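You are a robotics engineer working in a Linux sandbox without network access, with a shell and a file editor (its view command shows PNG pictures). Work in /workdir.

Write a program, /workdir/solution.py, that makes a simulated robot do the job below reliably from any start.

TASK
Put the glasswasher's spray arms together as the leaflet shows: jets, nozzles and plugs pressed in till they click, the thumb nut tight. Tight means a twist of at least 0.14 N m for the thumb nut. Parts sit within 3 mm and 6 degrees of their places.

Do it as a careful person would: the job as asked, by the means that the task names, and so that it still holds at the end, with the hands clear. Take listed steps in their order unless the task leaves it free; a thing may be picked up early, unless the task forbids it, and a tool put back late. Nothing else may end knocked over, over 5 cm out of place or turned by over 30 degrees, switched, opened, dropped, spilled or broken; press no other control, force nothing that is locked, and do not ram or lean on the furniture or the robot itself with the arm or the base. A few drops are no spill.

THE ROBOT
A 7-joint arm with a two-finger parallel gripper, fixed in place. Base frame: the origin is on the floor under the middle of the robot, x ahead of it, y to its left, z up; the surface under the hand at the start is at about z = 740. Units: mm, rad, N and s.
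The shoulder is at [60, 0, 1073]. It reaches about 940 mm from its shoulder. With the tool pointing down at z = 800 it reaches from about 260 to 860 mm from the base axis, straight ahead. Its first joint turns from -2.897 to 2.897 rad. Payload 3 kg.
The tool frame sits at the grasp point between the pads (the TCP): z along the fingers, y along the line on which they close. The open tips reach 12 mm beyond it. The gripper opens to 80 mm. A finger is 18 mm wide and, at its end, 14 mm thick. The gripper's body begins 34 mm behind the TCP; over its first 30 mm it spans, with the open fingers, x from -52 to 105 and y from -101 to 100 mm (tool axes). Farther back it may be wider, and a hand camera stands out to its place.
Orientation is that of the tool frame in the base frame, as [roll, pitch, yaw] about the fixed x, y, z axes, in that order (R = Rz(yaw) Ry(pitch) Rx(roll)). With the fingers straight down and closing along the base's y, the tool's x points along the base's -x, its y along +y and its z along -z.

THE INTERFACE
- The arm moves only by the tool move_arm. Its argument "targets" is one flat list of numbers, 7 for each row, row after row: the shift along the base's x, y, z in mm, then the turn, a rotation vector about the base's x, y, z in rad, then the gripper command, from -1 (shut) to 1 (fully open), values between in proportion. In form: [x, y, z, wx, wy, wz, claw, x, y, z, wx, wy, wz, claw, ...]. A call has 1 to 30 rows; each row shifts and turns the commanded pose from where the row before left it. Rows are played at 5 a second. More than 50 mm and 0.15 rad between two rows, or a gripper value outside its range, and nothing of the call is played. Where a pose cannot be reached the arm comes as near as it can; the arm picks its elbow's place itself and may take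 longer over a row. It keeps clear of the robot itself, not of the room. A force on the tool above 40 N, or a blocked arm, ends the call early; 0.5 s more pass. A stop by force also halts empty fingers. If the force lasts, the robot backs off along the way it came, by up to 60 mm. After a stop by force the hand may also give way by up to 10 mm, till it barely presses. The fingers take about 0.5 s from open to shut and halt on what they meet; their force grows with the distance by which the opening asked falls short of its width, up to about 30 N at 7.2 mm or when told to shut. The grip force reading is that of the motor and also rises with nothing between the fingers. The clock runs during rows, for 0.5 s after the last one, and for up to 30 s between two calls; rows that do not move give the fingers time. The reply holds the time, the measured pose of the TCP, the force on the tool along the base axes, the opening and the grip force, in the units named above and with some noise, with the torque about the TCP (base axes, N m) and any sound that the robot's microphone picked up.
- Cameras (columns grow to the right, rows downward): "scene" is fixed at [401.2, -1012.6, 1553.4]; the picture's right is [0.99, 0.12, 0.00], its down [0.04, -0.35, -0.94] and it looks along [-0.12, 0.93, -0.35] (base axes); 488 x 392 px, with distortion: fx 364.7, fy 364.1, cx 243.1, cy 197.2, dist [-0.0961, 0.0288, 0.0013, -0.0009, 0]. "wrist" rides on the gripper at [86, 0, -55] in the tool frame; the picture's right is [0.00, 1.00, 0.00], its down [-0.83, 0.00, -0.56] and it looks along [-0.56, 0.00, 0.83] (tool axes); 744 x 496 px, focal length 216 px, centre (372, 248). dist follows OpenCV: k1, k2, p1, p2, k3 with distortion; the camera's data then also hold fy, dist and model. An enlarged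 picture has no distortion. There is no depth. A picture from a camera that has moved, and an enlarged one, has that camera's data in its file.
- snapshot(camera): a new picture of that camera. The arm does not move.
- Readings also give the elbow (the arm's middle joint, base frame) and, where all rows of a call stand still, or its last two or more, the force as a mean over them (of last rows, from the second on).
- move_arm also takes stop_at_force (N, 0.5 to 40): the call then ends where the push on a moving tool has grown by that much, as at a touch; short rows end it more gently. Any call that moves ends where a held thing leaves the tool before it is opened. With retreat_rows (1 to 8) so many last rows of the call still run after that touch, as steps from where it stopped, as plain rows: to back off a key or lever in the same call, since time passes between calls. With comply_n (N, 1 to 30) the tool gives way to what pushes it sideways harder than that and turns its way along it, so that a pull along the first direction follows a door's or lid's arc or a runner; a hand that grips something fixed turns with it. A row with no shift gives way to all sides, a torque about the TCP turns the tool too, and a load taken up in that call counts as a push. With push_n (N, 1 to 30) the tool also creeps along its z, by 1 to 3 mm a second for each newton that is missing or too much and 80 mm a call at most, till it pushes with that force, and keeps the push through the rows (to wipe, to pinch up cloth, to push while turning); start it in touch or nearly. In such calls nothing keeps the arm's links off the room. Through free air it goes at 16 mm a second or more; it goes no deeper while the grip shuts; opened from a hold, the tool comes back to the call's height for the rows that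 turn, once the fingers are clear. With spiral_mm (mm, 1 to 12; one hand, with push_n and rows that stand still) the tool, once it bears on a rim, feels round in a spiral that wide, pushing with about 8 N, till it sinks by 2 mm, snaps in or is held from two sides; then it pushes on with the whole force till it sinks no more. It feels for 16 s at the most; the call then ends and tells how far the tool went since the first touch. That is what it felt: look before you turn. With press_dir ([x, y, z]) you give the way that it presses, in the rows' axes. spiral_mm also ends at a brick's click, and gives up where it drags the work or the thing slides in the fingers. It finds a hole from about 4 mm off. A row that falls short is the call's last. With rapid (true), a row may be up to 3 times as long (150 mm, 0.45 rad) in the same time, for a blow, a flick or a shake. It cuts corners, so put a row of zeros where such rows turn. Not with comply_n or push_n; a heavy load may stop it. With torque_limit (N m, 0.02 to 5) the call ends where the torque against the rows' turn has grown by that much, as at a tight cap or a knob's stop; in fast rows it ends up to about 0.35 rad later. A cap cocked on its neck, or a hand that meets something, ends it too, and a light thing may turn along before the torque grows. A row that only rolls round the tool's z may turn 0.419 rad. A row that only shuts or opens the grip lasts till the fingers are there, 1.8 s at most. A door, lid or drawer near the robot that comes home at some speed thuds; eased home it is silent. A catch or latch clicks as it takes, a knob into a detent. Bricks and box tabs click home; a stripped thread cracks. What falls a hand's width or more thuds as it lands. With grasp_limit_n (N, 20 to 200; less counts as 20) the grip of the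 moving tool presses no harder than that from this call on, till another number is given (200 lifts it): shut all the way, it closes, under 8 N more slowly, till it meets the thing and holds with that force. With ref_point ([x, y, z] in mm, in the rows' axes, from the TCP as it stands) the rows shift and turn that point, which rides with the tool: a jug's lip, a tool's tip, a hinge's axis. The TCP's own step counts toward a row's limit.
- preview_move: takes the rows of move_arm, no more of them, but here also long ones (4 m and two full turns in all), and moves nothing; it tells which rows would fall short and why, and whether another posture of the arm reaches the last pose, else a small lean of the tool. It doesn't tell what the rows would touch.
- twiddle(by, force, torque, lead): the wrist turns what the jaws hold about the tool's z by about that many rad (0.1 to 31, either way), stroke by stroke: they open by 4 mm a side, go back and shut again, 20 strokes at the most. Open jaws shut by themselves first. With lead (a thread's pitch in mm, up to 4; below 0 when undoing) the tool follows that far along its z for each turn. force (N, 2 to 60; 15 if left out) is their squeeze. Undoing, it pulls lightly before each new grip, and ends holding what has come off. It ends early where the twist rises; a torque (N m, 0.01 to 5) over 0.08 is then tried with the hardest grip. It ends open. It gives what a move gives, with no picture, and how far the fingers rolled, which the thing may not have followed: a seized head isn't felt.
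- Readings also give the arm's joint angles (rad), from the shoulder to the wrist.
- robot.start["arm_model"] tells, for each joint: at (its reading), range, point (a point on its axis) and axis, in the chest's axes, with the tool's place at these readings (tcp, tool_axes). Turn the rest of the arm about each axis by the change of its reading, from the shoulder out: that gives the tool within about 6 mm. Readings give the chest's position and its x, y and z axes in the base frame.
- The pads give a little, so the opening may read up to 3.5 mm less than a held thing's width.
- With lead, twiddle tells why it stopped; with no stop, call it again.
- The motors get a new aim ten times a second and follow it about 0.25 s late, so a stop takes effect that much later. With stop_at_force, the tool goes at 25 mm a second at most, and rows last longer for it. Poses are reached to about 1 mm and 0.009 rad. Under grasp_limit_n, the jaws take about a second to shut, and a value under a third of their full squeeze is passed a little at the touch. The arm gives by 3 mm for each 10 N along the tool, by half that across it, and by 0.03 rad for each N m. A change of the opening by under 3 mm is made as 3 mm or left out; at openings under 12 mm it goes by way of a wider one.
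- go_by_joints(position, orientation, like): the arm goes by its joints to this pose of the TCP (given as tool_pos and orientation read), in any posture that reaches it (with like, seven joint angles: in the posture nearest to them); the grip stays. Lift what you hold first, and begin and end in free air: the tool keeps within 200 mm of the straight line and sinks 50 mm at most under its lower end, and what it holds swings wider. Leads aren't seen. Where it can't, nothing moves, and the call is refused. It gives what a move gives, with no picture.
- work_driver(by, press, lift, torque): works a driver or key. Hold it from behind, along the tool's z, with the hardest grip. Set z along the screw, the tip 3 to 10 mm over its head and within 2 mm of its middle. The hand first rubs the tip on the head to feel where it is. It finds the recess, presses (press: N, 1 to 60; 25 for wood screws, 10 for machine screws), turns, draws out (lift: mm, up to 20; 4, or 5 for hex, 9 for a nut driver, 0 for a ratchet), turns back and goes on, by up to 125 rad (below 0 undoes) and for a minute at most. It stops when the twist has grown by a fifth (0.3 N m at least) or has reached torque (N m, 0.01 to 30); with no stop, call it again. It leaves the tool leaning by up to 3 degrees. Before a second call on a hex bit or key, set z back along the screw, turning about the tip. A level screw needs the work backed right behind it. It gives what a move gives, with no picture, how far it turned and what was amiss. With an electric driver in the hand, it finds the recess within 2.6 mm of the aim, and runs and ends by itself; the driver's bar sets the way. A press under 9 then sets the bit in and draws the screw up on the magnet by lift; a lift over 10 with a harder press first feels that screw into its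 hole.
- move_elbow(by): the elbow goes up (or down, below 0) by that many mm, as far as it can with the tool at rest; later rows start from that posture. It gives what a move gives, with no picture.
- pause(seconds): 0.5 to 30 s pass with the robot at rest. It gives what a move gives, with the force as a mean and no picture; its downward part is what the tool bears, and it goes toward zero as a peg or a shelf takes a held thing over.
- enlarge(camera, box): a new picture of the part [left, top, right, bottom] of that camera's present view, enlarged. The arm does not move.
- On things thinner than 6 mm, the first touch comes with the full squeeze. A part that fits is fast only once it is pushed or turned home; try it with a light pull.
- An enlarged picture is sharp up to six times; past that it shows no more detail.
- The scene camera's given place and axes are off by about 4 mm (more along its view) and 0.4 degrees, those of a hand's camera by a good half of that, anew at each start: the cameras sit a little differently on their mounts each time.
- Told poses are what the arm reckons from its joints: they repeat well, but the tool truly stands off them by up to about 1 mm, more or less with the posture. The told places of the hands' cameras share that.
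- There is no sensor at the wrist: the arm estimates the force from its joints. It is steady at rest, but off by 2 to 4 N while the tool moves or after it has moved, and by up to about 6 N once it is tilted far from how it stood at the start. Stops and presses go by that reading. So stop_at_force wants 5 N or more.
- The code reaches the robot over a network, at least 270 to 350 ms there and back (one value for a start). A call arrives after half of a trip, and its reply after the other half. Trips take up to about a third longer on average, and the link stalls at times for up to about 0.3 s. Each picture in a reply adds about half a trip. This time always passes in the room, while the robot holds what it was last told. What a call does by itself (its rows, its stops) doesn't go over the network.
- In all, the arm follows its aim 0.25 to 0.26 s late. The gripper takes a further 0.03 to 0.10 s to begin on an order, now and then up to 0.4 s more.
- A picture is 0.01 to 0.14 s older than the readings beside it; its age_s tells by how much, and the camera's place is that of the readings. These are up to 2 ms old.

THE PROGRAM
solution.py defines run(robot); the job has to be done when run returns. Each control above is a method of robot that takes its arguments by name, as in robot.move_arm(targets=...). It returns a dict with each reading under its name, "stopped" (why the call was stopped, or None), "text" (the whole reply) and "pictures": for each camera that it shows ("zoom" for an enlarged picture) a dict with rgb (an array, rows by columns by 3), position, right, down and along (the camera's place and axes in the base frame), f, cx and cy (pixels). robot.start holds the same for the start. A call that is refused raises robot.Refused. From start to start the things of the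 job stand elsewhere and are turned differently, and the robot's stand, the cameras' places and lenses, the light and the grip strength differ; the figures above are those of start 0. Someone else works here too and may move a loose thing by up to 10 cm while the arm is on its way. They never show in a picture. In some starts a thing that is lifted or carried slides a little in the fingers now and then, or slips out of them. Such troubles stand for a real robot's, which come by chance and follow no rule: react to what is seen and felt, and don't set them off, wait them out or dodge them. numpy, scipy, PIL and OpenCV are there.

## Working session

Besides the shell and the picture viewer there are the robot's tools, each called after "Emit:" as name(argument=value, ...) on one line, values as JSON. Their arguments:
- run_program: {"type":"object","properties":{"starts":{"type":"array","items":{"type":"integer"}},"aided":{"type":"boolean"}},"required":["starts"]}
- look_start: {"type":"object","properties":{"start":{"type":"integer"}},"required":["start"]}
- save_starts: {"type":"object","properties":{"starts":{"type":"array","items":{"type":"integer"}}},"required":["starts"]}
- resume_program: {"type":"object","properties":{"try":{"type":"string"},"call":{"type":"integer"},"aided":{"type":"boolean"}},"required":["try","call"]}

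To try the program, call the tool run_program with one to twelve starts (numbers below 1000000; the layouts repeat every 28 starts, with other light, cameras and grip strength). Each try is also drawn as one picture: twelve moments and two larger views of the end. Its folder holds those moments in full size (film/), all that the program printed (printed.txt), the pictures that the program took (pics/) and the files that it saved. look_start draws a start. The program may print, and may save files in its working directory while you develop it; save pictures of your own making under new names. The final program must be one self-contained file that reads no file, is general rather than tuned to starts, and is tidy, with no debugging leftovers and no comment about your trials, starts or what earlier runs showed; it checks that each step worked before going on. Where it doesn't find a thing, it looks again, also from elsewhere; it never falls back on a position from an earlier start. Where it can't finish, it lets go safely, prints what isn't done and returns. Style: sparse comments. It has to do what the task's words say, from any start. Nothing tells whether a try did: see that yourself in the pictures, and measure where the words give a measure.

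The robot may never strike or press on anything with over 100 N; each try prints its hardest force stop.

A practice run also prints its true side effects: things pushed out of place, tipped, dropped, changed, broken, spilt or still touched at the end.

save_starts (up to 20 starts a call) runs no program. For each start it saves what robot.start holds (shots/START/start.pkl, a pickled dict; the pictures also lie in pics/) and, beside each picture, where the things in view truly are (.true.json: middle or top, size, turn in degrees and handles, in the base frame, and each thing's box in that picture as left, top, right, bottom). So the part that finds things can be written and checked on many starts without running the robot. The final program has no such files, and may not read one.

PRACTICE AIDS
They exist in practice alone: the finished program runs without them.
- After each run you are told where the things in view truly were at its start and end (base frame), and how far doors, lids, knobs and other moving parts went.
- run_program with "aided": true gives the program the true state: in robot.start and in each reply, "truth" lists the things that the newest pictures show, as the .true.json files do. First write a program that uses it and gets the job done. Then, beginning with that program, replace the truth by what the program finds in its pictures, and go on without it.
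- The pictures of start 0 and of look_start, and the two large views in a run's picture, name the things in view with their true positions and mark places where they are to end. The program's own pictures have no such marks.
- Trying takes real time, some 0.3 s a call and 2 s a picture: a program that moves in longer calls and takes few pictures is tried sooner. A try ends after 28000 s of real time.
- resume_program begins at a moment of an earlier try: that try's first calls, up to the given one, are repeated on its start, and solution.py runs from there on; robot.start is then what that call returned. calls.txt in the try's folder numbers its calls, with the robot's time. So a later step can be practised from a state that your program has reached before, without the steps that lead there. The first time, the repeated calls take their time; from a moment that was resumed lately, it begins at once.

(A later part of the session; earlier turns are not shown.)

View /workdir/pics/m.png

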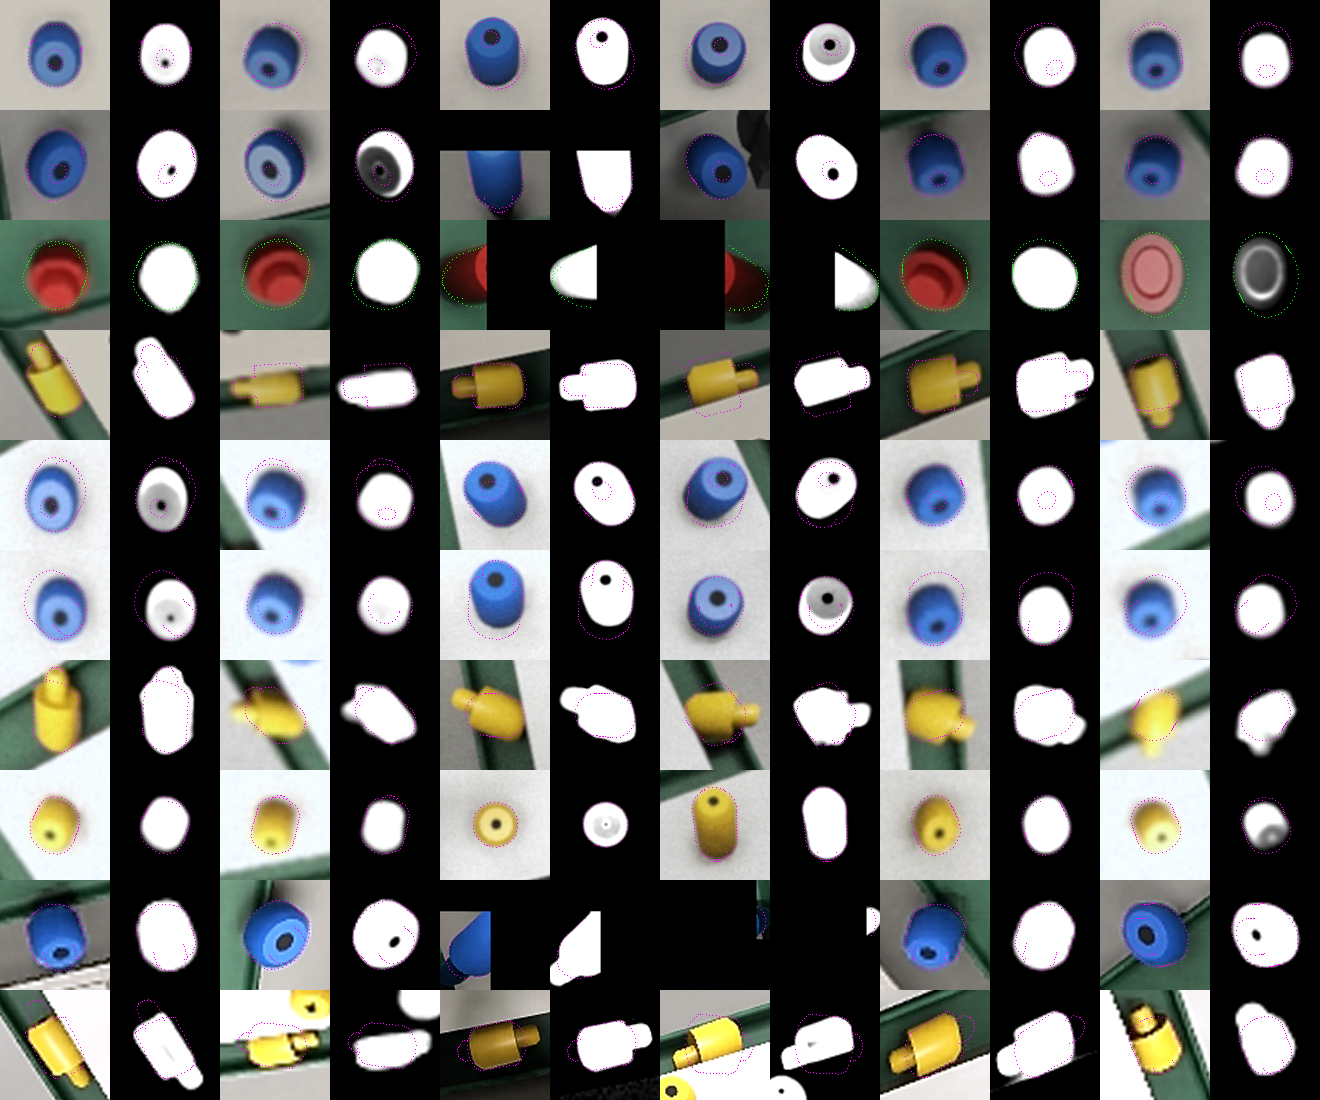

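```bash
cd /workdir && wc -l src/*.py dev/*.py && cat src/10_head.py src/20_kin.py src/30_view.py src/40_shape.py
```

```text
   60 src/10_head.py
   65 src/20_kin.py
  102 src/30_view.py
  136 src/40_shape.py
   81 src/45_parts.py
   96 src/50_fit.py
  132 src/60_hand.py
  173 src/70_find.py
   21 dev/b.py
   33 dev/cal.py
   46 dev/h.py
   20 dev/hub.py
   30 dev/ik.py
   71 dev/lib.py
   15 dev/o.py
   61 dev/prof.py
   11 dev/t1.py
   14 dev/t2.py
   17 dev/t3.py
   14 dev/t4.py
   35 dev/t5.py
    9 dev/t6.py
   14 dev/t7.py
   35 dev/t8.py
    8 dev/t9.py
 1299 total
"""Assembles the glasswasher's spray arms with the wrist camera and the gripper."""
import cv2
import numpy as np
from scipy import ndimage
from scipy.optimize import least_squares
from scipy.spatial.transform import Rotation

UP = np.array([0.0, 0.0, 1.0])
CAMERA_AT = np.array([86.0, 0.0, -55.0])
CAMERA_AXES = np.array([[0.0, -0.829, -0.559], [1.0, 0.0, 0.0], [0.0, -0.559, 0.829]])


def unit(v):
    v = np.asarray(v, float)
    return v / (np.linalg.norm(v, axis=-1, keepdims=True) + 1e-12)


def norm(v):
    return np.linalg.norm(v, axis=-1)


def rot(v):
    return Rotation.from_rotvec(v).as_matrix()


def rotvec(m):
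    return Rotation.from_matrix(m).as_rotvec()


def rot_z(a):
    return rot(np.multiply.outer(a, UP))


def heading(a):
    return np.stack([np.cos(a), np.sin(a), 0 * np.asarray(a, float)], -1)


def bearing(v):
    v = np.asarray(v)
    return np.arctan2(v[..., 1], v[..., 0])


def wrap(a, period=2 * np.pi):
    return (a + period / 2) % period - period / 2


def at_height(p, z):
    return np.array([p[0], p[1], z], float)


def frame_about(axis):
    side = unit(np.cross(axis, UP if abs(axis[2]) < 0.9 else [1.0, 0.0, 0.0]))
    return np.column_stack([side, np.cross(axis, side), axis])


def tool_frame(yaw, tilt=0.0):
    """Fingers down with the camera facing yaw; a positive tilt raises the camera."""
    return rot_z(yaw) @ rot(np.multiply.outer(tilt, [0.0, 1.0, 0.0])) @ np.diag([-1.0, 1.0, -1.0])


class Kinematics:
    """Forward and inverse kinematics of the arm, for many postures at once."""

    def __init__(self, start):
        model = start["arm_model"]
        axes, origin = np.array(start["chest axes"]).T, np.array(start["chest position"])
        self.points = np.array(model["point"]) @ axes.T + origin
        self.axes = unit(np.array(model["axis"]) @ axes.T)
        self.tcp = axes @ model["tcp"] + origin
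        self.tool = Rotation.from_matrix(axes @ np.array(model["tool_axes"]).T).as_matrix()
        self.zero = np.array(model["at"])
        self.low, self.high = np.array(model["range"]).T
        self.cross = np.cross(np.eye(3), self.axes[:, None, :])
        self.shoulder = self.points[0]

    def forward(self, q):
        d = (np.atleast_2d(q) - self.zero)[..., None, None]
        turns = np.eye(3) + np.sin(d) * self.cross + (1 - np.cos(d)) * (self.cross @ self.cross)
        R, t = np.broadcast_to(np.eye(3), (len(d), 3, 3)), np.zeros((len(d), 3))
        points, axes = [], []
        for i in range(7):
            points.append(R @ self.points[i] + t)
            axes.append(R @ self.axes[i])
            R = R @ turns[:, i]
            t = points[-1] - R @ self.points[i]
        return R @ self.tcp + t, R @ self.tool, np.stack(points, 1), np.stack(axes, 1)

    def linearise(self, q, p, R):
        here, frame, points, axes = self.forward(q)
        jac = np.concatenate([np.cross(axes, here[:, None] - points) / 400, axes], 2)
        return np.hstack([(p - here) / 400, rotvec(R @ frame.transpose(0, 2, 1))]), jac

    def solve(self, p, R, seed, steps=25, relax=0.0):
        """Postures that reach the poses, and whether they do; relax eases them off the limits."""
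        q = np.array(np.broadcast_to(seed, (len(p), 7)))
        for k in range(steps):
            error, jac = self.linearise(q, p, R)
            flat = jac.transpose(0, 2, 1)
            inverse = jac @ np.linalg.inv(flat @ jac + (2e-3 if k < steps - 4 else 2e-4) * np.eye(6))
            move = inverse @ error[..., None]
            if relax and k < steps - 4:
                pull = np.maximum(self.low + 0.5 - q, 0) - np.maximum(q - self.high + 0.5, 0)
                pull[:, 2] -= 0.5 * q[:, 2]
                move += relax * (np.eye(7) - inverse @ flat) @ pull[..., None]
            move = move[..., 0]
            move /= np.maximum(1, np.abs(move).max(1, keepdims=True) / 0.5)
            q = np.clip(q + move, self.low + 0.03, self.high - 0.03)
        return q, norm(self.linearise(q, p, R)[0]) < 0.004

    def postures(self, p, R):
        """Elbow-up postures for the poses."""
        azimuth = bearing(p - self.shoulder)
        side = R[:, :, 1]
        spin = wrap(bearing(side) - np.pi / 2 - azimuth - 0.78) + 0.78
        seed = np.tile([0.0, 0.3, 0.0, 1.8, 0.0, 1.0, 0.0], (len(p), 1))
        seed[:, 0], seed[:, 6] = azimuth, np.clip(-spin, self.low[6] + 0.2, self.high[6] - 0.2)
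        return self.solve(p, R, seed, relax=0.5)

    def ease(self, q):
        """Room to the nearest joint limit, and distance from a singular posture."""
        jac = self.linearise(q, np.zeros(3), np.eye(3))[1]
        room = np.minimum(q - self.low, self.high - q).min(1)
        return room, np.linalg.svd(jac, compute_uv=False)[:, -1]


class Lens:
    """What is learned about the wrist camera: its colour cast and its mounting error."""

    def __init__(self):
        self.gain = np.ones(3, np.float32)
        self.error = np.zeros(6)


class View:
    """A wrist picture with its calibrated geometry and its colour maps."""

    def __init__(self, picture, lens):
        self.lens, self.raw, self.maps = lens, np.asarray(picture["rgb"]), {}
        told = np.column_stack([picture["right"], picture["down"], picture["along"]])
        self.told = np.array(picture["position"], float), Rotation.from_matrix(told).as_matrix()
        self.f, self.centre = picture["f"], np.array([picture["cx"], picture["cy"]]) - 0.5
        self.size = np.array(self.raw.shape[1::-1])
        self.blocked = np.zeros(self.raw.shape[:2], np.uint8)
        self.mount(lens.error)

    def mount(self, error):
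        self.eye = self.told[0] + self.told[1] @ error[3:]
        self.axes = self.told[1] @ rot(error[:3] / 200)

    def depth(self, points):
        return (points - self.eye) @ self.axes[:, 2]

    def project(self, points):
        local = (points - self.eye) @ self.axes
        return self.centre + self.f * local[..., :2] / np.maximum(local[..., 2:], 1.0)

    def sees(self, points):
        uv = self.project(points)
        inside = ((uv > 2) & (uv < self.size - 3)).all(-1)
        cell = np.clip(uv, 0, self.size - 1).astype(int)
        return inside & (self.blocked[cell[..., 1], cell[..., 0]] == 0)

    def hide(self, things, margin):
        for thing in things:
            for corners in self.project(thing.corners(margin)).reshape(-1, 8, 2):
                cv2.fillConvexPoly(self.blocked, cv2.convexHull(np.clip(corners, -30000, 30000).astype(np.int32)), 1)

    def map(self, name):
        if name not in self.maps:
            if name == "rgb":
                self.maps[name] = cv2.GaussianBlur(self.raw * self.lens.gain, (0, 0), 0.8)
            elif name == "free":
                self.maps[name] = (self.blocked == 0).astype(np.float32)
            else:
                self.maps[name] = COLOUR_MAPS[name](*np.moveaxis(self.map("rgb"), -1, 0)).astype(np.float32)
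        return self.maps[name]

    def sample(self, name, uv):
        flat = np.reshape(uv, (-1, 2)).T[::-1]
        image = np.atleast_3d(self.map(name))
        values = [ndimage.map_coordinates(image[..., k], flat, order=1, mode="nearest") for k in range(image.shape[2])]
        return np.stack(values, -1).reshape(uv.shape[:-1] + (-1,))

    def flatten(self, name, grid, z):
        """The named map as it lies on the level plane z."""
        plane = np.column_stack([grid.step * grid.axes[:, 0], grid.step * grid.axes[:, 1],
                                 at_height(grid.corner, z) - self.eye])
        inner = np.array([[self.f, 0, self.centre[0]], [0, self.f, self.centre[1]], [0, 0, 1]])
        flat = cv2.warpPerspective(self.map(name), inner @ self.axes.T @ plane, grid.shape[::-1],
                                   flags=cv2.INTER_LINEAR | cv2.WARP_INVERSE_MAP)
        along = self.axes[:, 2] @ plane
        behind = along[0] * np.arange(grid.shape[1]) + along[1] * np.arange(grid.shape[0])[:, None] + along[2] < 1
        flat[behind] = 0
        return flat


class Grid:
    """A level raster round a middle, for flattened pictures."""

    def __init__(self, middle, half, step, yaw=0.0):
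        half = np.broadcast_to(half, 2)
        self.step, self.axes, self.yaw = step, rot_z(yaw), yaw
        self.corner = at_height(middle, 0) - self.axes[:, :2] @ half
        self.shape = tuple(int(2 * h / step) + 1 for h in half[::-1])

    def world(self, cell, z):
        return self.corner + self.step * np.asarray(cell, float) @ self.axes[:, :2].T + np.multiply.outer(z, UP)

    def cell(self, points):
        return (points - self.corner) @ self.axes[:, :2] / self.step


def ramp(x, low, high):
    return np.clip((x - low) / (high - low), 0, 1)


COLOUR_MAPS = {
    "grey": lambda r, g, b: (r + g + b) / 3,
    "white": lambda r, g, b: ramp(np.minimum(np.minimum(r, g), b), 0.55, 0.85),
    "black": lambda r, g, b: ramp(np.maximum(np.maximum(r, g), b), 0.85, 0.6) * ramp(np.ptp([r, g, b], axis=0) / (g + 0.2), 0.22, 0.12),
    "green": lambda r, g, b: ramp((g - r) / (g + 0.1), 0.12, 0.28) * ramp((g - b) / (g + 0.1), 0.0, 0.1),
    "blue": lambda r, g, b: ramp((b - r) / (b + 0.1), 0.15, 0.45) * ramp((b - g) / (b + 0.1), 0.0, 0.2),
    "red": lambda r, g, b: ramp((r - g) / (r + 0.1), 0.25, 0.5),
    "yellow": lambda r, g, b: ramp((r - b) / (r + 0.1), 0.12, 0.4) * ramp((r - g) / (r + 0.1), 0.5, 0.35),
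}


class Shape:
    """A rigid form as rounded blocks (for contact and hiding) and edge elements (for seeing)."""

    def __init__(self, spacing=3.0, colour=None):
        self.spacing, self.colour, self.tone = spacing, colour, None
        self.blocks = np.zeros((0, 7))
        self.edges = np.zeros((0, 4, 3))
        self.creases = np.zeros(0, bool)

    def block(self, half, radius, low, high, at=(0, 0)):
        half = np.broadcast_to(half, 2)
        self.blocks = np.vstack([self.blocks, [*at, (low + high) / 2, *half, (high - low) / 2, radius]])
        return self

    def _add(self, points, tangents, first, second, crease):
        rows = np.stack(np.broadcast_arrays(points, tangents, first, second), -2).reshape(-1, 4, 3)
        self.edges = np.concatenate([self.edges, rows])
        self.creases = np.r_[self.creases, np.full(len(rows), crease)]

    def _loop(self, core, radius, at):
        count = max(4, int(np.pi * radius / 2 / self.spacing + 0.5)) if radius else 0
        points, normals = [], []
        for k, signs in enumerate([(1, 1), (-1, 1), (-1, -1), (1, -1)]):
            corner = np.r_[np.multiply(core, signs) + at, 0]
            arc = heading((k + (np.arange(count) + 0.5) / max(count, 1)) * np.pi / 2)
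            out, length = heading((k + 1) * np.pi / 2), 2 * core[k % 2]
            steps = int(length / self.spacing + 0.5)
            run = np.outer((np.arange(steps) + 0.5) * length / max(steps, 1), np.cross(UP, out))
            points += [corner + radius * arc, corner + radius * out + run]
            normals += [arc, np.tile(out, (steps, 1))]
        return np.vstack(points), np.vstack(normals)

    def sweep(self, profile, core=(0, 0), creases=(), at=(0, 0)):
        """Edges of a (radius, height) profile, bottom to top, swept round a rectangle or a point."""
        profile = np.array(profile, float)
        steps = unit(np.diff(profile, axis=0))
        faces = np.vstack([[0, -1], steps[:, ::-1] * [1, -1], [0, 1]])
        for k, (radius, height) in enumerate(profile):
            a, b = faces[k], faces[k + 1]
            if a[0] * b[1] - a[1] * b[0] > 1e-6:
                points, out = self._loop(core, radius, at)
                self._add(points + height * UP, np.cross(UP, out), a[0] * out + a[1] * UP,
                          b[0] * out + b[1] * UP, k in creases)
        if not any(core):
            angles = np.arange(48) * np.pi / 24
            out = heading(angles)
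            for start, end, step, face in zip(profile, profile[1:], steps, faces[1:]):
                count = int(norm(end - start) / self.spacing + 0.5) if step[1] > 0.5 else 0
                for radius, height in start + np.outer((np.arange(count) + 0.5) / max(count, 1), end - start):
                    sides = [face[0] * heading(angles + d) + face[1] * UP for d in (-np.pi / 48, np.pi / 48)]
                    self._add(radius * out + height * UP + np.r_[at, 0], step[0] * out + step[1] * UP, *sides, False)
        return self

    def hole(self, radius, height, core=(0, 0), at=(0, 0)):
        points, out = self._loop(core, radius, at)
        self._add(points + height * UP, np.cross(UP, out), UP, -out, True)
        return self

    def keep(self, wanted):
        chosen = wanted(self.edges[:, 0])
        self.edges, self.creases = self.edges[chosen], self.creases[chosen]
        return self


class Thing:
    """A shape at a pose."""

    def __init__(self, shape, pos, R=None):
        self.shape, self.pos = shape, np.array(pos, float)
        self.R = np.eye(3) if R is None else np.array(R)
        self.support = 0.0

    @property
    def axis(self):
        return self.R[:, 2]

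    @property
    def yaw(self):
        return bearing(self.R[:, 0])

    def world(self, local):
        return self.pos + np.asarray(local, float) @ self.R.T

    def local(self, points):
        return (points - self.pos) @ self.R

    def moved(self, pos, R):
        return Thing(self.shape, pos + R @ self.pos, R @ self.R)

    def corners(self, margin=0.0):
        signs = np.array([[x, y, z] for x in (-1, 1) for y in (-1, 1) for z in (-1, 1)])
        blocks = self.shape.blocks[:, None]
        return self.world(blocks[..., :3] + signs * (blocks[..., 3:6] + margin)).reshape(-1, 3)

    def distance(self, points):
        local = self.local(points).astype(np.float32)
        best = np.full(local.shape[:-1], np.inf, np.float32)
        for x, y, z, hx, hy, hz, radius in self.shape.blocks.tolist():
            dx, dy = np.abs(local[..., 0] - x) - (hx - radius), np.abs(local[..., 1] - y) - (hy - radius)
            side = np.hypot(np.maximum(dx, 0), np.maximum(dy, 0)) + np.minimum(np.maximum(dx, dy), 0) - radius
            dz = np.abs(local[..., 2] - z) - hz
            best = np.minimum(best, np.hypot(np.maximum(side, 0), np.maximum(dz, 0))
                              + np.minimum(np.maximum(side, dz), 0))
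        return best


def distance_to(things, points, cap):
    """Signed distance from each point to the nearest thing, up to cap."""
    flat = points.reshape(-1, 3)
    best = np.full(len(flat), cap, np.float32)
    low, high = flat.min(0), flat.max(0)
    for thing in things:
        corners = thing.corners()
        start, end = corners.min(0) - cap, corners.max(0) + cap
        if (start < high).all() and (end > low).all():
            near = np.flatnonzero(flat[:, 2] < end[2])
            near = near[((flat[near] > start) & (flat[near] < end)).all(1)]
            best[near] = np.minimum(best[near], thing.distance(flat[near]))
    return best.reshape(points.shape[:-1])


def skin(blocks, spacing):
    """Points over the surface of rounded blocks."""
    found = []
    for *middle, hx, hy, hz, radius in blocks:
        half = np.array([hx, hy, hz])
        lines = [np.linspace(-h, h, int(np.ceil(2 * h / spacing)) + 1) for h in half]
        points = np.stack(np.meshgrid(*lines), -1).reshape(-1, 3)
        points = points[(np.abs(points) > half - 1e-6).any(1)]
        core = np.clip(points[:, :2], radius - half[:2], half[:2] - radius)
        out = points[:, :2] - core
        points[:, :2] = core + unit(out) * np.minimum(norm(out), radius)[:, None]
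        found.append(points + middle)
    return np.vstack(found)
```

```bash
cd /workdir && cat src/45_parts.py src/50_fit.py src/60_hand.py
```

```text
TABLE_Z, TRAY_Z, RACK_Z = 739.3, 743.3, 757.3
STEM = 9.0


def push_fit(name, colour, radius, height, bevel, top, stem, tip, orifice):
    """A jet, plug or nozzle: the origin is at its shoulder, z runs toward its head."""
    shape = Shape(1.5, colour)
    shape.sweep([(tip, -STEM), (stem, 2 - STEM), (stem, 0), (radius, 0), (radius, height - bevel), (top, height)])
    shape.block(radius, radius, 0, height - bevel).block(top, top, 0, height)
    shape.block(stem, stem, 2 - STEM, 1).block(tip, tip, -STEM, 1)
    if orifice:
        shape.hole(orifice, height)
    shape.name, shape.radius, shape.low, shape.high, shape.band = name, radius, -STEM, height, (0, height - bevel)
    return shape


def ring(name, tone, radius, height, bore):
    shape = Shape(2.0).block(radius, radius, 0, height).sweep([(radius, 0), (radius, height)], creases=[1])
    if bore:
        shape.hole(bore, height)
    shape.name, shape.radius, shape.low, shape.high, shape.band = name, radius, 0.0, height, (0, height)
    shape.tone, shape.bore = tone, bore
    return shape


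JET = push_fit("wash jet", "blue", 10.5, 16, 3, 8.2, 6, 4.3, 3.3)
PLUG = push_fit("end plug", "red", 12, 15, 2.2, 10, 8, 6.5, 0)
NOZZLE = push_fit("rinse nozzle", "yellow", 8.5, 18, 3, 6.1, 4, 2.5, 0)
BUSH = ring("bearing bush", "white", 20, 12, 7.4)
SPACER = ring("arm spacer", "black", 22, 20, 15.9)
WASHER = ring("thrust washer", "yellow", 17, 10, 7.4)
NUT = ring("thumb nut", "black", 17, 21, 0)

WASH_ARM = Shape().block((156, 18), 13, 0, 20).block(11, 1, 0, 54).block(9, 0, 0, 56)
WASH_ARM.sweep([(2, 20), (2, 54), (0, 56)], (9, 9), [2]).keep(lambda p: p[:, 2] > 30).hole(0, 56, (7.4, 7.4))
WASH_ARM.sweep([(13, 0), (13, 20)], (143, 5), [1])
WASH_ARM.name, WASH_ARM.deck = "wash arm", 20.0
WASH_ARM.holes = {x * s: 8.3 if x > 120 else 6.3 for x in (40, 73, 106, 139) for s in (-1, 1)}
RINSE_ARM = Shape().block((142, 11), 6, 0, 17).block(20, 6, 0, 18)
RINSE_ARM.sweep([(6, 0), (6, 17)], (136, 5), [1]).keep(lambda p: np.abs(p[:, 0]) > 21)
RINSE_ARM.sweep([(6, 0), (6, 18)], (14, 14), [1]).keep(lambda p: (np.abs(p[:, 1]) > 11.5) | (np.abs(p[:, 0]) > 21))
RINSE_ARM.hole(0, 18, (11.4, 11.4))
RINSE_ARM.name, RINSE_ARM.deck = "rinse arm", 17.0
RINSE_ARM.holes = {x * s: 4.3 for x in (65, 125) for s in (-1, 1)}
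for spray_arm in (WASH_ARM, RINSE_ARM):
    for along, size in spray_arm.holes.items():
        spray_arm.hole(size, spray_arm.deck, at=(along, 0))

HUB = Shape().block(70, 70, 0, 12).block(22, 22, 0, 36).block(7, 7, 0, 116).block(4, 4, 0, 132)
HUB.sweep([(70, 0), (70, 12), (25, 14), (21, 36)], creases=[1, 3]).hole(25, 14)
HUB.sweep([(7, 36), (7, 114.5), (5, 116)], creases=[1]).sweep([(3.7, 117), (3.7, 131), (3, 132)])
HUB.name = "hub"
SEATS = {BUSH: 36.0, WASH_ARM: 48.0, SPACER: 68.0, RINSE_ARM: 88.0, WASHER: 106.0, NUT: 116.0}
SPINDLE_TIP = 132.0

TRAY = Shape(6.0, "green").block((125, 170), 12, 0, 4).sweep([(12, 0), (12, 11)], (113, 158))
for sign in (-1, 1):
    TRAY.block((125, 2.5), 0, 0, 11, (0, sign * 167.5)).block((2.5, 170), 0, 0, 11, (sign * 122.5, 0))
RACK = Shape().block((100, 65), 8, -14, 0).sweep([(8, -0.1), (8, 0)], (92, 57)).keep(lambda p: p[:, 2] > -0.05)
for column in range(4):
    for row in range(3):
        RACK.hole(6.8 if column < 2 else 8.8 if row == 2 else 4.8, 0, at=(50 * column - 75, 45 * row - 45))
LEAFLET = Shape(8.0).block((215, 160), 0, -30, 0, (0, 155))
LEAFLET_LEAN = 0.55
TABLE = Thing(Shape().block(3000, 0, -100, 0), [0, 0, TABLE_Z])


def fingers(opening):
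    shape = Shape()
    for side in (-1, 1):
        for inner, outer, half, low, high in ((0, 14.3, 9, -6, 12), (0, 19, 10, -13, -6), (2, 24.5, 10.5, -34, -13)):
            shape.block((half, (outer - inner) / 2), 0, low, high, (0, side * (opening / 2 + (inner + outer) / 2)))
    return shape


HAND = Shape().block((21, 101), 6, -50, -34).block((31, 102), 10, -105, -50).block((14, 30), 0, -82, -44, (-38, 0))
HAND.block((25, 14), 0, -105, -72, (55, 0))
HAND_FRONT = Shape().block((19, 400), 0, -60, -37)
HAND_SKIN = np.vstack([skin(HAND.blocks, 11.0), CAMERA_AT + skin([[0, 0, -12.5, 14, 13, 12.5, 0]], 7.0) @ CAMERA_AXES.T])


def visible_edges(thing, view, others=()):
    """World points, tangents and outward directions of the thing's edges that the view shows."""
    edges = thing.shape.edges
    rays = thing.local(view.eye) - edges[:, 0]
    facing = (edges[:, 2:] * rays[:, None]).sum(-1) > 0
    edges = edges[(facing[:, 0] != facing[:, 1]) | (thing.shape.creases & facing.any(1))]
    points = thing.world(edges[:, 0])
    inside = view.sees(points)
    edges, points = edges[inside], points[inside]
    if len(points):
        march = points[:, None] + unit(view.eye - points)[:, None] * np.array([3, 5, 8, 12, 17, 23, 30, 40, 52])[:, None]
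        clear = distance_to([thing, *others], march, 1.0).min(1) > -0.5
        edges, points = edges[clear], points[clear]
    return points, edges[:, 1] @ thing.R.T, (edges[:, 2] + edges[:, 3]) @ thing.R.T


def match_edges(thing, view, reach, others=()):
    """For each shown edge: its point, the normal of its sight plane, the picture's offset (mm) and its weight."""
    points, tangents, outward = visible_edges(thing, view, others)
    if len(points) < 4:
        return np.zeros((0, 3)), np.zeros((0, 3)), np.zeros(0), np.zeros(0), np.zeros(0)
    normals = unit(np.cross(points - view.eye, tangents))
    normals *= np.where((normals * outward).sum(1) < 0, -1, 1)[:, None]
    uv, along = view.project(points), unit(view.project(points + 0.1 * tangents) - view.project(points))
    across = along[:, ::-1] * [1, -1]
    scale = ((view.project(points + 0.1 * normals) - uv) * across).sum(1) * 10
    across, scale = across * np.sign(scale)[:, None], np.abs(scale) + 1e-6
    span = np.maximum(reach * scale, 2.0)
    ticks = np.linspace(-1, 1, 2 * int(np.clip(span.mean(), 4, 16)) + 1)
    line = uv[:, None] + (span[:, None] * ticks)[..., None] * across[:, None]
    gap = (np.maximum(1.0, span * (ticks[1] - ticks[0]))[:, None] * across)[:, None]
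    name = thing.shape.colour or "rgb"
    inner, outer = view.sample(name, line - gap), view.sample(name, line + gap)
    if thing.shape.colour:
        contrast = (inner - outer)[..., 0] / 0.25
    else:
        contrast = norm(inner - outer) / (0.02 + 0.02 * norm(inner + outer))
    best = np.argmax(np.sqrt(np.maximum(contrast, 0)) * (1 - 0.4 * ticks ** 2), 1)
    rows, middle = np.arange(len(best)), np.clip(best, 1, len(ticks) - 2)
    a, b, c = (contrast[rows, middle + k] for k in (-1, 0, 1))
    shift = np.clip((c - a) / np.maximum(4 * b - 2 * a - 2 * c, 1e-6), -1, 1)
    offset = (ticks[middle] + shift * (ticks[1] - ticks[0])) * span / scale
    return points, normals, offset, ramp(b, 0.4, 1.2) * (best == middle), 1 / scale


def fit(thing, views, reaches, slack, others=(), axes=np.eye(3), anchor=None):
    """Moves the thing onto its edges in the views; slack is the prior spread in mm and rad along axes."""
    anchor = anchor or Thing(thing.shape, thing.pos, thing.R)
    turn = np.kron(np.eye(2), axes)
    prior = turn @ np.diag(1 / np.square(slack)) @ turn.T
    support = 0.0
    for reach in reaches:
        matches = [match_edges(thing, view, reach, others) for view in views]
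        points, normals, offset, weight, pixel = (np.concatenate(m) for m in zip(*matches))
        if len(points) < 12:
            support = 0.0
            break
        jac = np.hstack([normals, np.cross(points - thing.pos, normals)])
        drift = np.r_[thing.pos - anchor.pos, rotvec(thing.R @ anchor.R.T)]
        noise, step = np.hypot(0.15, 0.4 * pixel), np.zeros(6)
        for width in (reach / 2, reach / 4, reach / 6):
            w = weight / (1 + ((offset - jac @ step) / np.maximum(width, noise)) ** 2) ** 2 / (3 * noise) ** 2
            step = np.linalg.solve(jac.T * w @ jac + prior, jac.T @ (w * offset) - prior @ drift)
        thing.pos, thing.R = thing.pos + step[:3], rot(step[3:]) @ thing.R
        support = np.mean(weight * (np.abs(offset - jac @ step) < 0.35 + 0.8 * pixel))
    thing.support = support
    return thing


def level(shift, lift=0.01, spin=1e-5, lean=1e-5):
    return np.array([shift, shift, lift, lean, lean, spin])


def calibrate(lens, views, rack, others):
    """Finds the camera's mounting error from the rack as seen from several sides."""
    prior = np.diag(1 / np.square(np.r_[level(20, 1.0, 0.2, 0.003), 1.0, 1.0, 1.0, 3.0, 3.0, 3.0, 1.0]))
    start = Thing(rack.shape, rack.pos, rack.R)
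    for reach in (6, 5, 4, 3, 2, 1.5, 1, 1):
        rows = []
        for view in views:
            points, normals, offset, weight, pixel = match_edges(rack, view, reach, others)
            camera = [np.cross(points - view.eye, normals) @ view.axes / 200, normals @ view.axes]
            rows.append(np.column_stack([normals, np.cross(points - rack.pos, normals), -np.hstack(camera), pixel,
                                         offset, weight, np.hypot(0.2, 0.3 * pixel)]))
        rows = np.vstack(rows)
        jac, (offset, weight, noise) = rows[:, :13], rows[:, 13:].T
        drift, step = np.r_[rack.pos - start.pos, rotvec(rack.R @ start.R.T), lens.error, 0], np.zeros(13)
        for width in (reach / 2, reach / 3, reach / 4):
            w = weight / (1 + ((offset - jac @ step) / np.maximum(width, 1.5 * noise)) ** 2) ** 2 / (6 * noise) ** 2
            step = np.linalg.solve(jac.T * w @ jac + prior, jac.T @ (w * offset) - prior @ drift)
        rack.pos, rack.R, lens.error = rack.pos + step[:3], rot(step[3:6]) @ rack.R, lens.error + step[6:12]
        for view in views:
            view.mount(lens.error)
    rack.support = np.mean(weight * (np.abs(offset - jac @ step) < 2 * noise))


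class GiveUp(Exception):
    """A step that cannot be finished."""


class Retry(Exception):
    """An attempt that failed and may be made afresh."""


def finger_slack(things, p, R, opening, spacing=3.5):
    """Free room round the fingers at each pose."""
    probes = skin(fingers(opening).blocks, spacing)
    return distance_to(things, p[:, None] + probes @ R.transpose(0, 2, 1), 12.0).min(1)


def hand_slack(things, p, R):
    return distance_to(things, p[:, None] + HAND_SKIN @ R.transpose(0, 2, 1), 30.0).min(1)


def arm_slack(things, arm, q):
    p, R, joints, _ = arm.forward(q)
    wrist, elbow = joints[:, 5], joints[:, 3]
    balls = [p - depth * R[:, :, 2] for depth in (135, 180, 225)] + [wrist + k * (elbow - wrist) for k in (0, 0.25, 0.5)]
    return (distance_to(things, np.stack(balls, 1), 120.0) - [52, 54, 62, 75, 72, 72]).min(1)


class Hand:
    """The robot's moves and pictures, in poses of the base frame."""

    def __init__(self, robot):
        self.robot, self.arm, self.lens = robot, Kinematics(robot.start), Lens()
        self.claw, self.load = 1.0, None
        self.read(robot.start)

    def read(self, reply):
        self.pos = np.array(reply["tool_pos"], float)
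        self.R = Rotation.from_euler("xyz", reply["orientation"]).as_matrix()
        self.q, self.force = np.array(reply["joint angles"], float), np.array(reply["force"], float)
        self.width, self.stopped, self.text = reply["width"], reply["stopped"], reply["text"]

    def play(self, shifts, turns=None, **options):
        turns = np.zeros((len(shifts), 3)) if turns is None else turns
        rows = np.column_stack([shifts, turns, np.full(len(shifts), self.claw)])
        self.read(self.robot.move_arm(targets=rows.ravel().tolist(), **options))

    def line(self, goal, R=None, step=45.0, **options):
        shift, turn = goal - self.pos, np.zeros(3) if R is None else rotvec(R @ self.R.T)
        count = int(np.clip(np.ceil(max(norm(shift) / step, norm(turn) / 0.14)), 1, 30))
        self.play(np.tile(shift / count, (count, 1)), np.tile(turn / count, (count, 1)), **options)

    def aim_claw(self, opening):
        self.claw = float(np.clip(opening / 40 - 1, -1, 1))

    def grip(self, opening):
        self.aim_claw(opening)
        self.play(np.zeros((1, 3)))

    def body(self):
        return Thing(fingers(self.width), self.pos, self.R)

    def room(self, things, q):
        """The least free room of arm, hand and load at each posture."""
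        p, R = self.arm.forward(q)[:2]
        slack = [finger_slack(things, p, R, max(self.width, 40 * self.claw + 40), 9.0) * 2.5,
                 hand_slack(things, p, R), arm_slack(things, self.arm, q)]
        if self.load:
            probes = self.load.world(skin(self.load.shape.blocks, 9.0))
            slack.append(distance_to(things, p[:, None] + probes @ R.transpose(0, 2, 1), 30.0).min(1))
        return np.min(slack, 0)

    def swing(self, q):
        """Goes by the joints to a posture, in legs short enough to keep near the straight line."""
        start = self.q
        for legs in range(1, 6):
            marks = np.linspace(start, q[0], 8 * legs + 1)
            path = self.arm.forward(marks)[0]
            chords = np.linspace(path[:-1:8], path[8::8], 8, endpoint=False, axis=1).reshape(-1, 3)
            floor = np.repeat(np.minimum(path[:-1:8, 2], path[8::8, 2]), 8)
            if norm(chords - path[:-1]).max() < 150 and (floor - path[:-1, 2]).max() < 35:
                break
        for mark in marks[8::8]:
            p, R = (x[0] for x in self.arm.forward(mark)[:2])
            try:
                self.read(self.robot.go_by_joints(position=p.tolist(), like=mark.tolist(),
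                                                  orientation=Rotation.from_matrix(R).as_euler("xyz").tolist()))
            except self.robot.Refused:
                raise Retry("no way for the arm") from None
            if self.stopped:
                raise Retry("stopped on the way")

    def travel(self, things, p, R):
        """Goes to a pose in free air, over whatever lies between."""
        goal, reached = self.arm.postures(p[None], R[None])
        if not reached[0]:
            raise Retry("pose out of reach")
        ends, frames, seeds = np.array([self.pos, p]), np.array([self.R, R]), np.array([self.q, goal[0]])
        for height in (0, *np.arange(ends[:, 2].min() + 30, 1260, 40)):
            tops = np.column_stack([ends[:, :2], np.maximum(ends[:, 2], height)])
            q, reached = self.arm.solve(tops, frames, seeds, 10)
            if not reached.all():
                continue
            room = self.room(things, np.linspace(*q, int(np.abs(q[1] - q[0]).max() / 0.06 + norm(p - self.pos) / 20) + 3))
            if room.min() >= np.clip(min(room[0], room[-1]) - 3, 10, 20):
                break
        else:
            raise Retry("no free way")
        if tops[0, 2] > self.pos[2]:
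            self.line(tops[0])
        self.swing(q[1:])
        if tops[1, 2] > p[2]:
            self.line(p, R)

    def look(self, points=None):
        """A picture of the whole view, or enlarged round the points."""
        if points is None:
            picture = self.robot.snapshot(camera="wrist")["pictures"]["wrist"]
        else:
            local = ((points - self.pos) @ self.R - CAMERA_AT) @ CAMERA_AXES
            uv = np.clip([372, 248] + 216 * local[:, :2] / np.maximum(local[:, 2:], 10), 0, [744, 430])
            half = np.clip(np.max(np.ptp(uv, axis=0) / [3, 2]) + 3, 41.5, 248) * np.array([1.5, 1])
            middle = np.clip((uv.min(0) + uv.max(0)) / 2, half, [744, 496] - half)
            picture = self.robot.enlarge(camera="wrist", box=np.r_[middle - half, middle + half].tolist())["pictures"]["zoom"]
        view = View(picture, self.lens)
        view.hide([self.body(), Thing(HAND_FRONT, self.pos, self.R)], 2.5)
        return view


def sight_pose(target, yaw, slant, distance):
    """The tool pose from which the camera sees the target, slant rad off the vertical toward yaw."""
    R = tool_frame(yaw, 0.3 - slant)
    return target - distance * (heading(yaw) * np.sin(slant) - UP * np.cos(slant)) - R @ CAMERA_AT, R
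```

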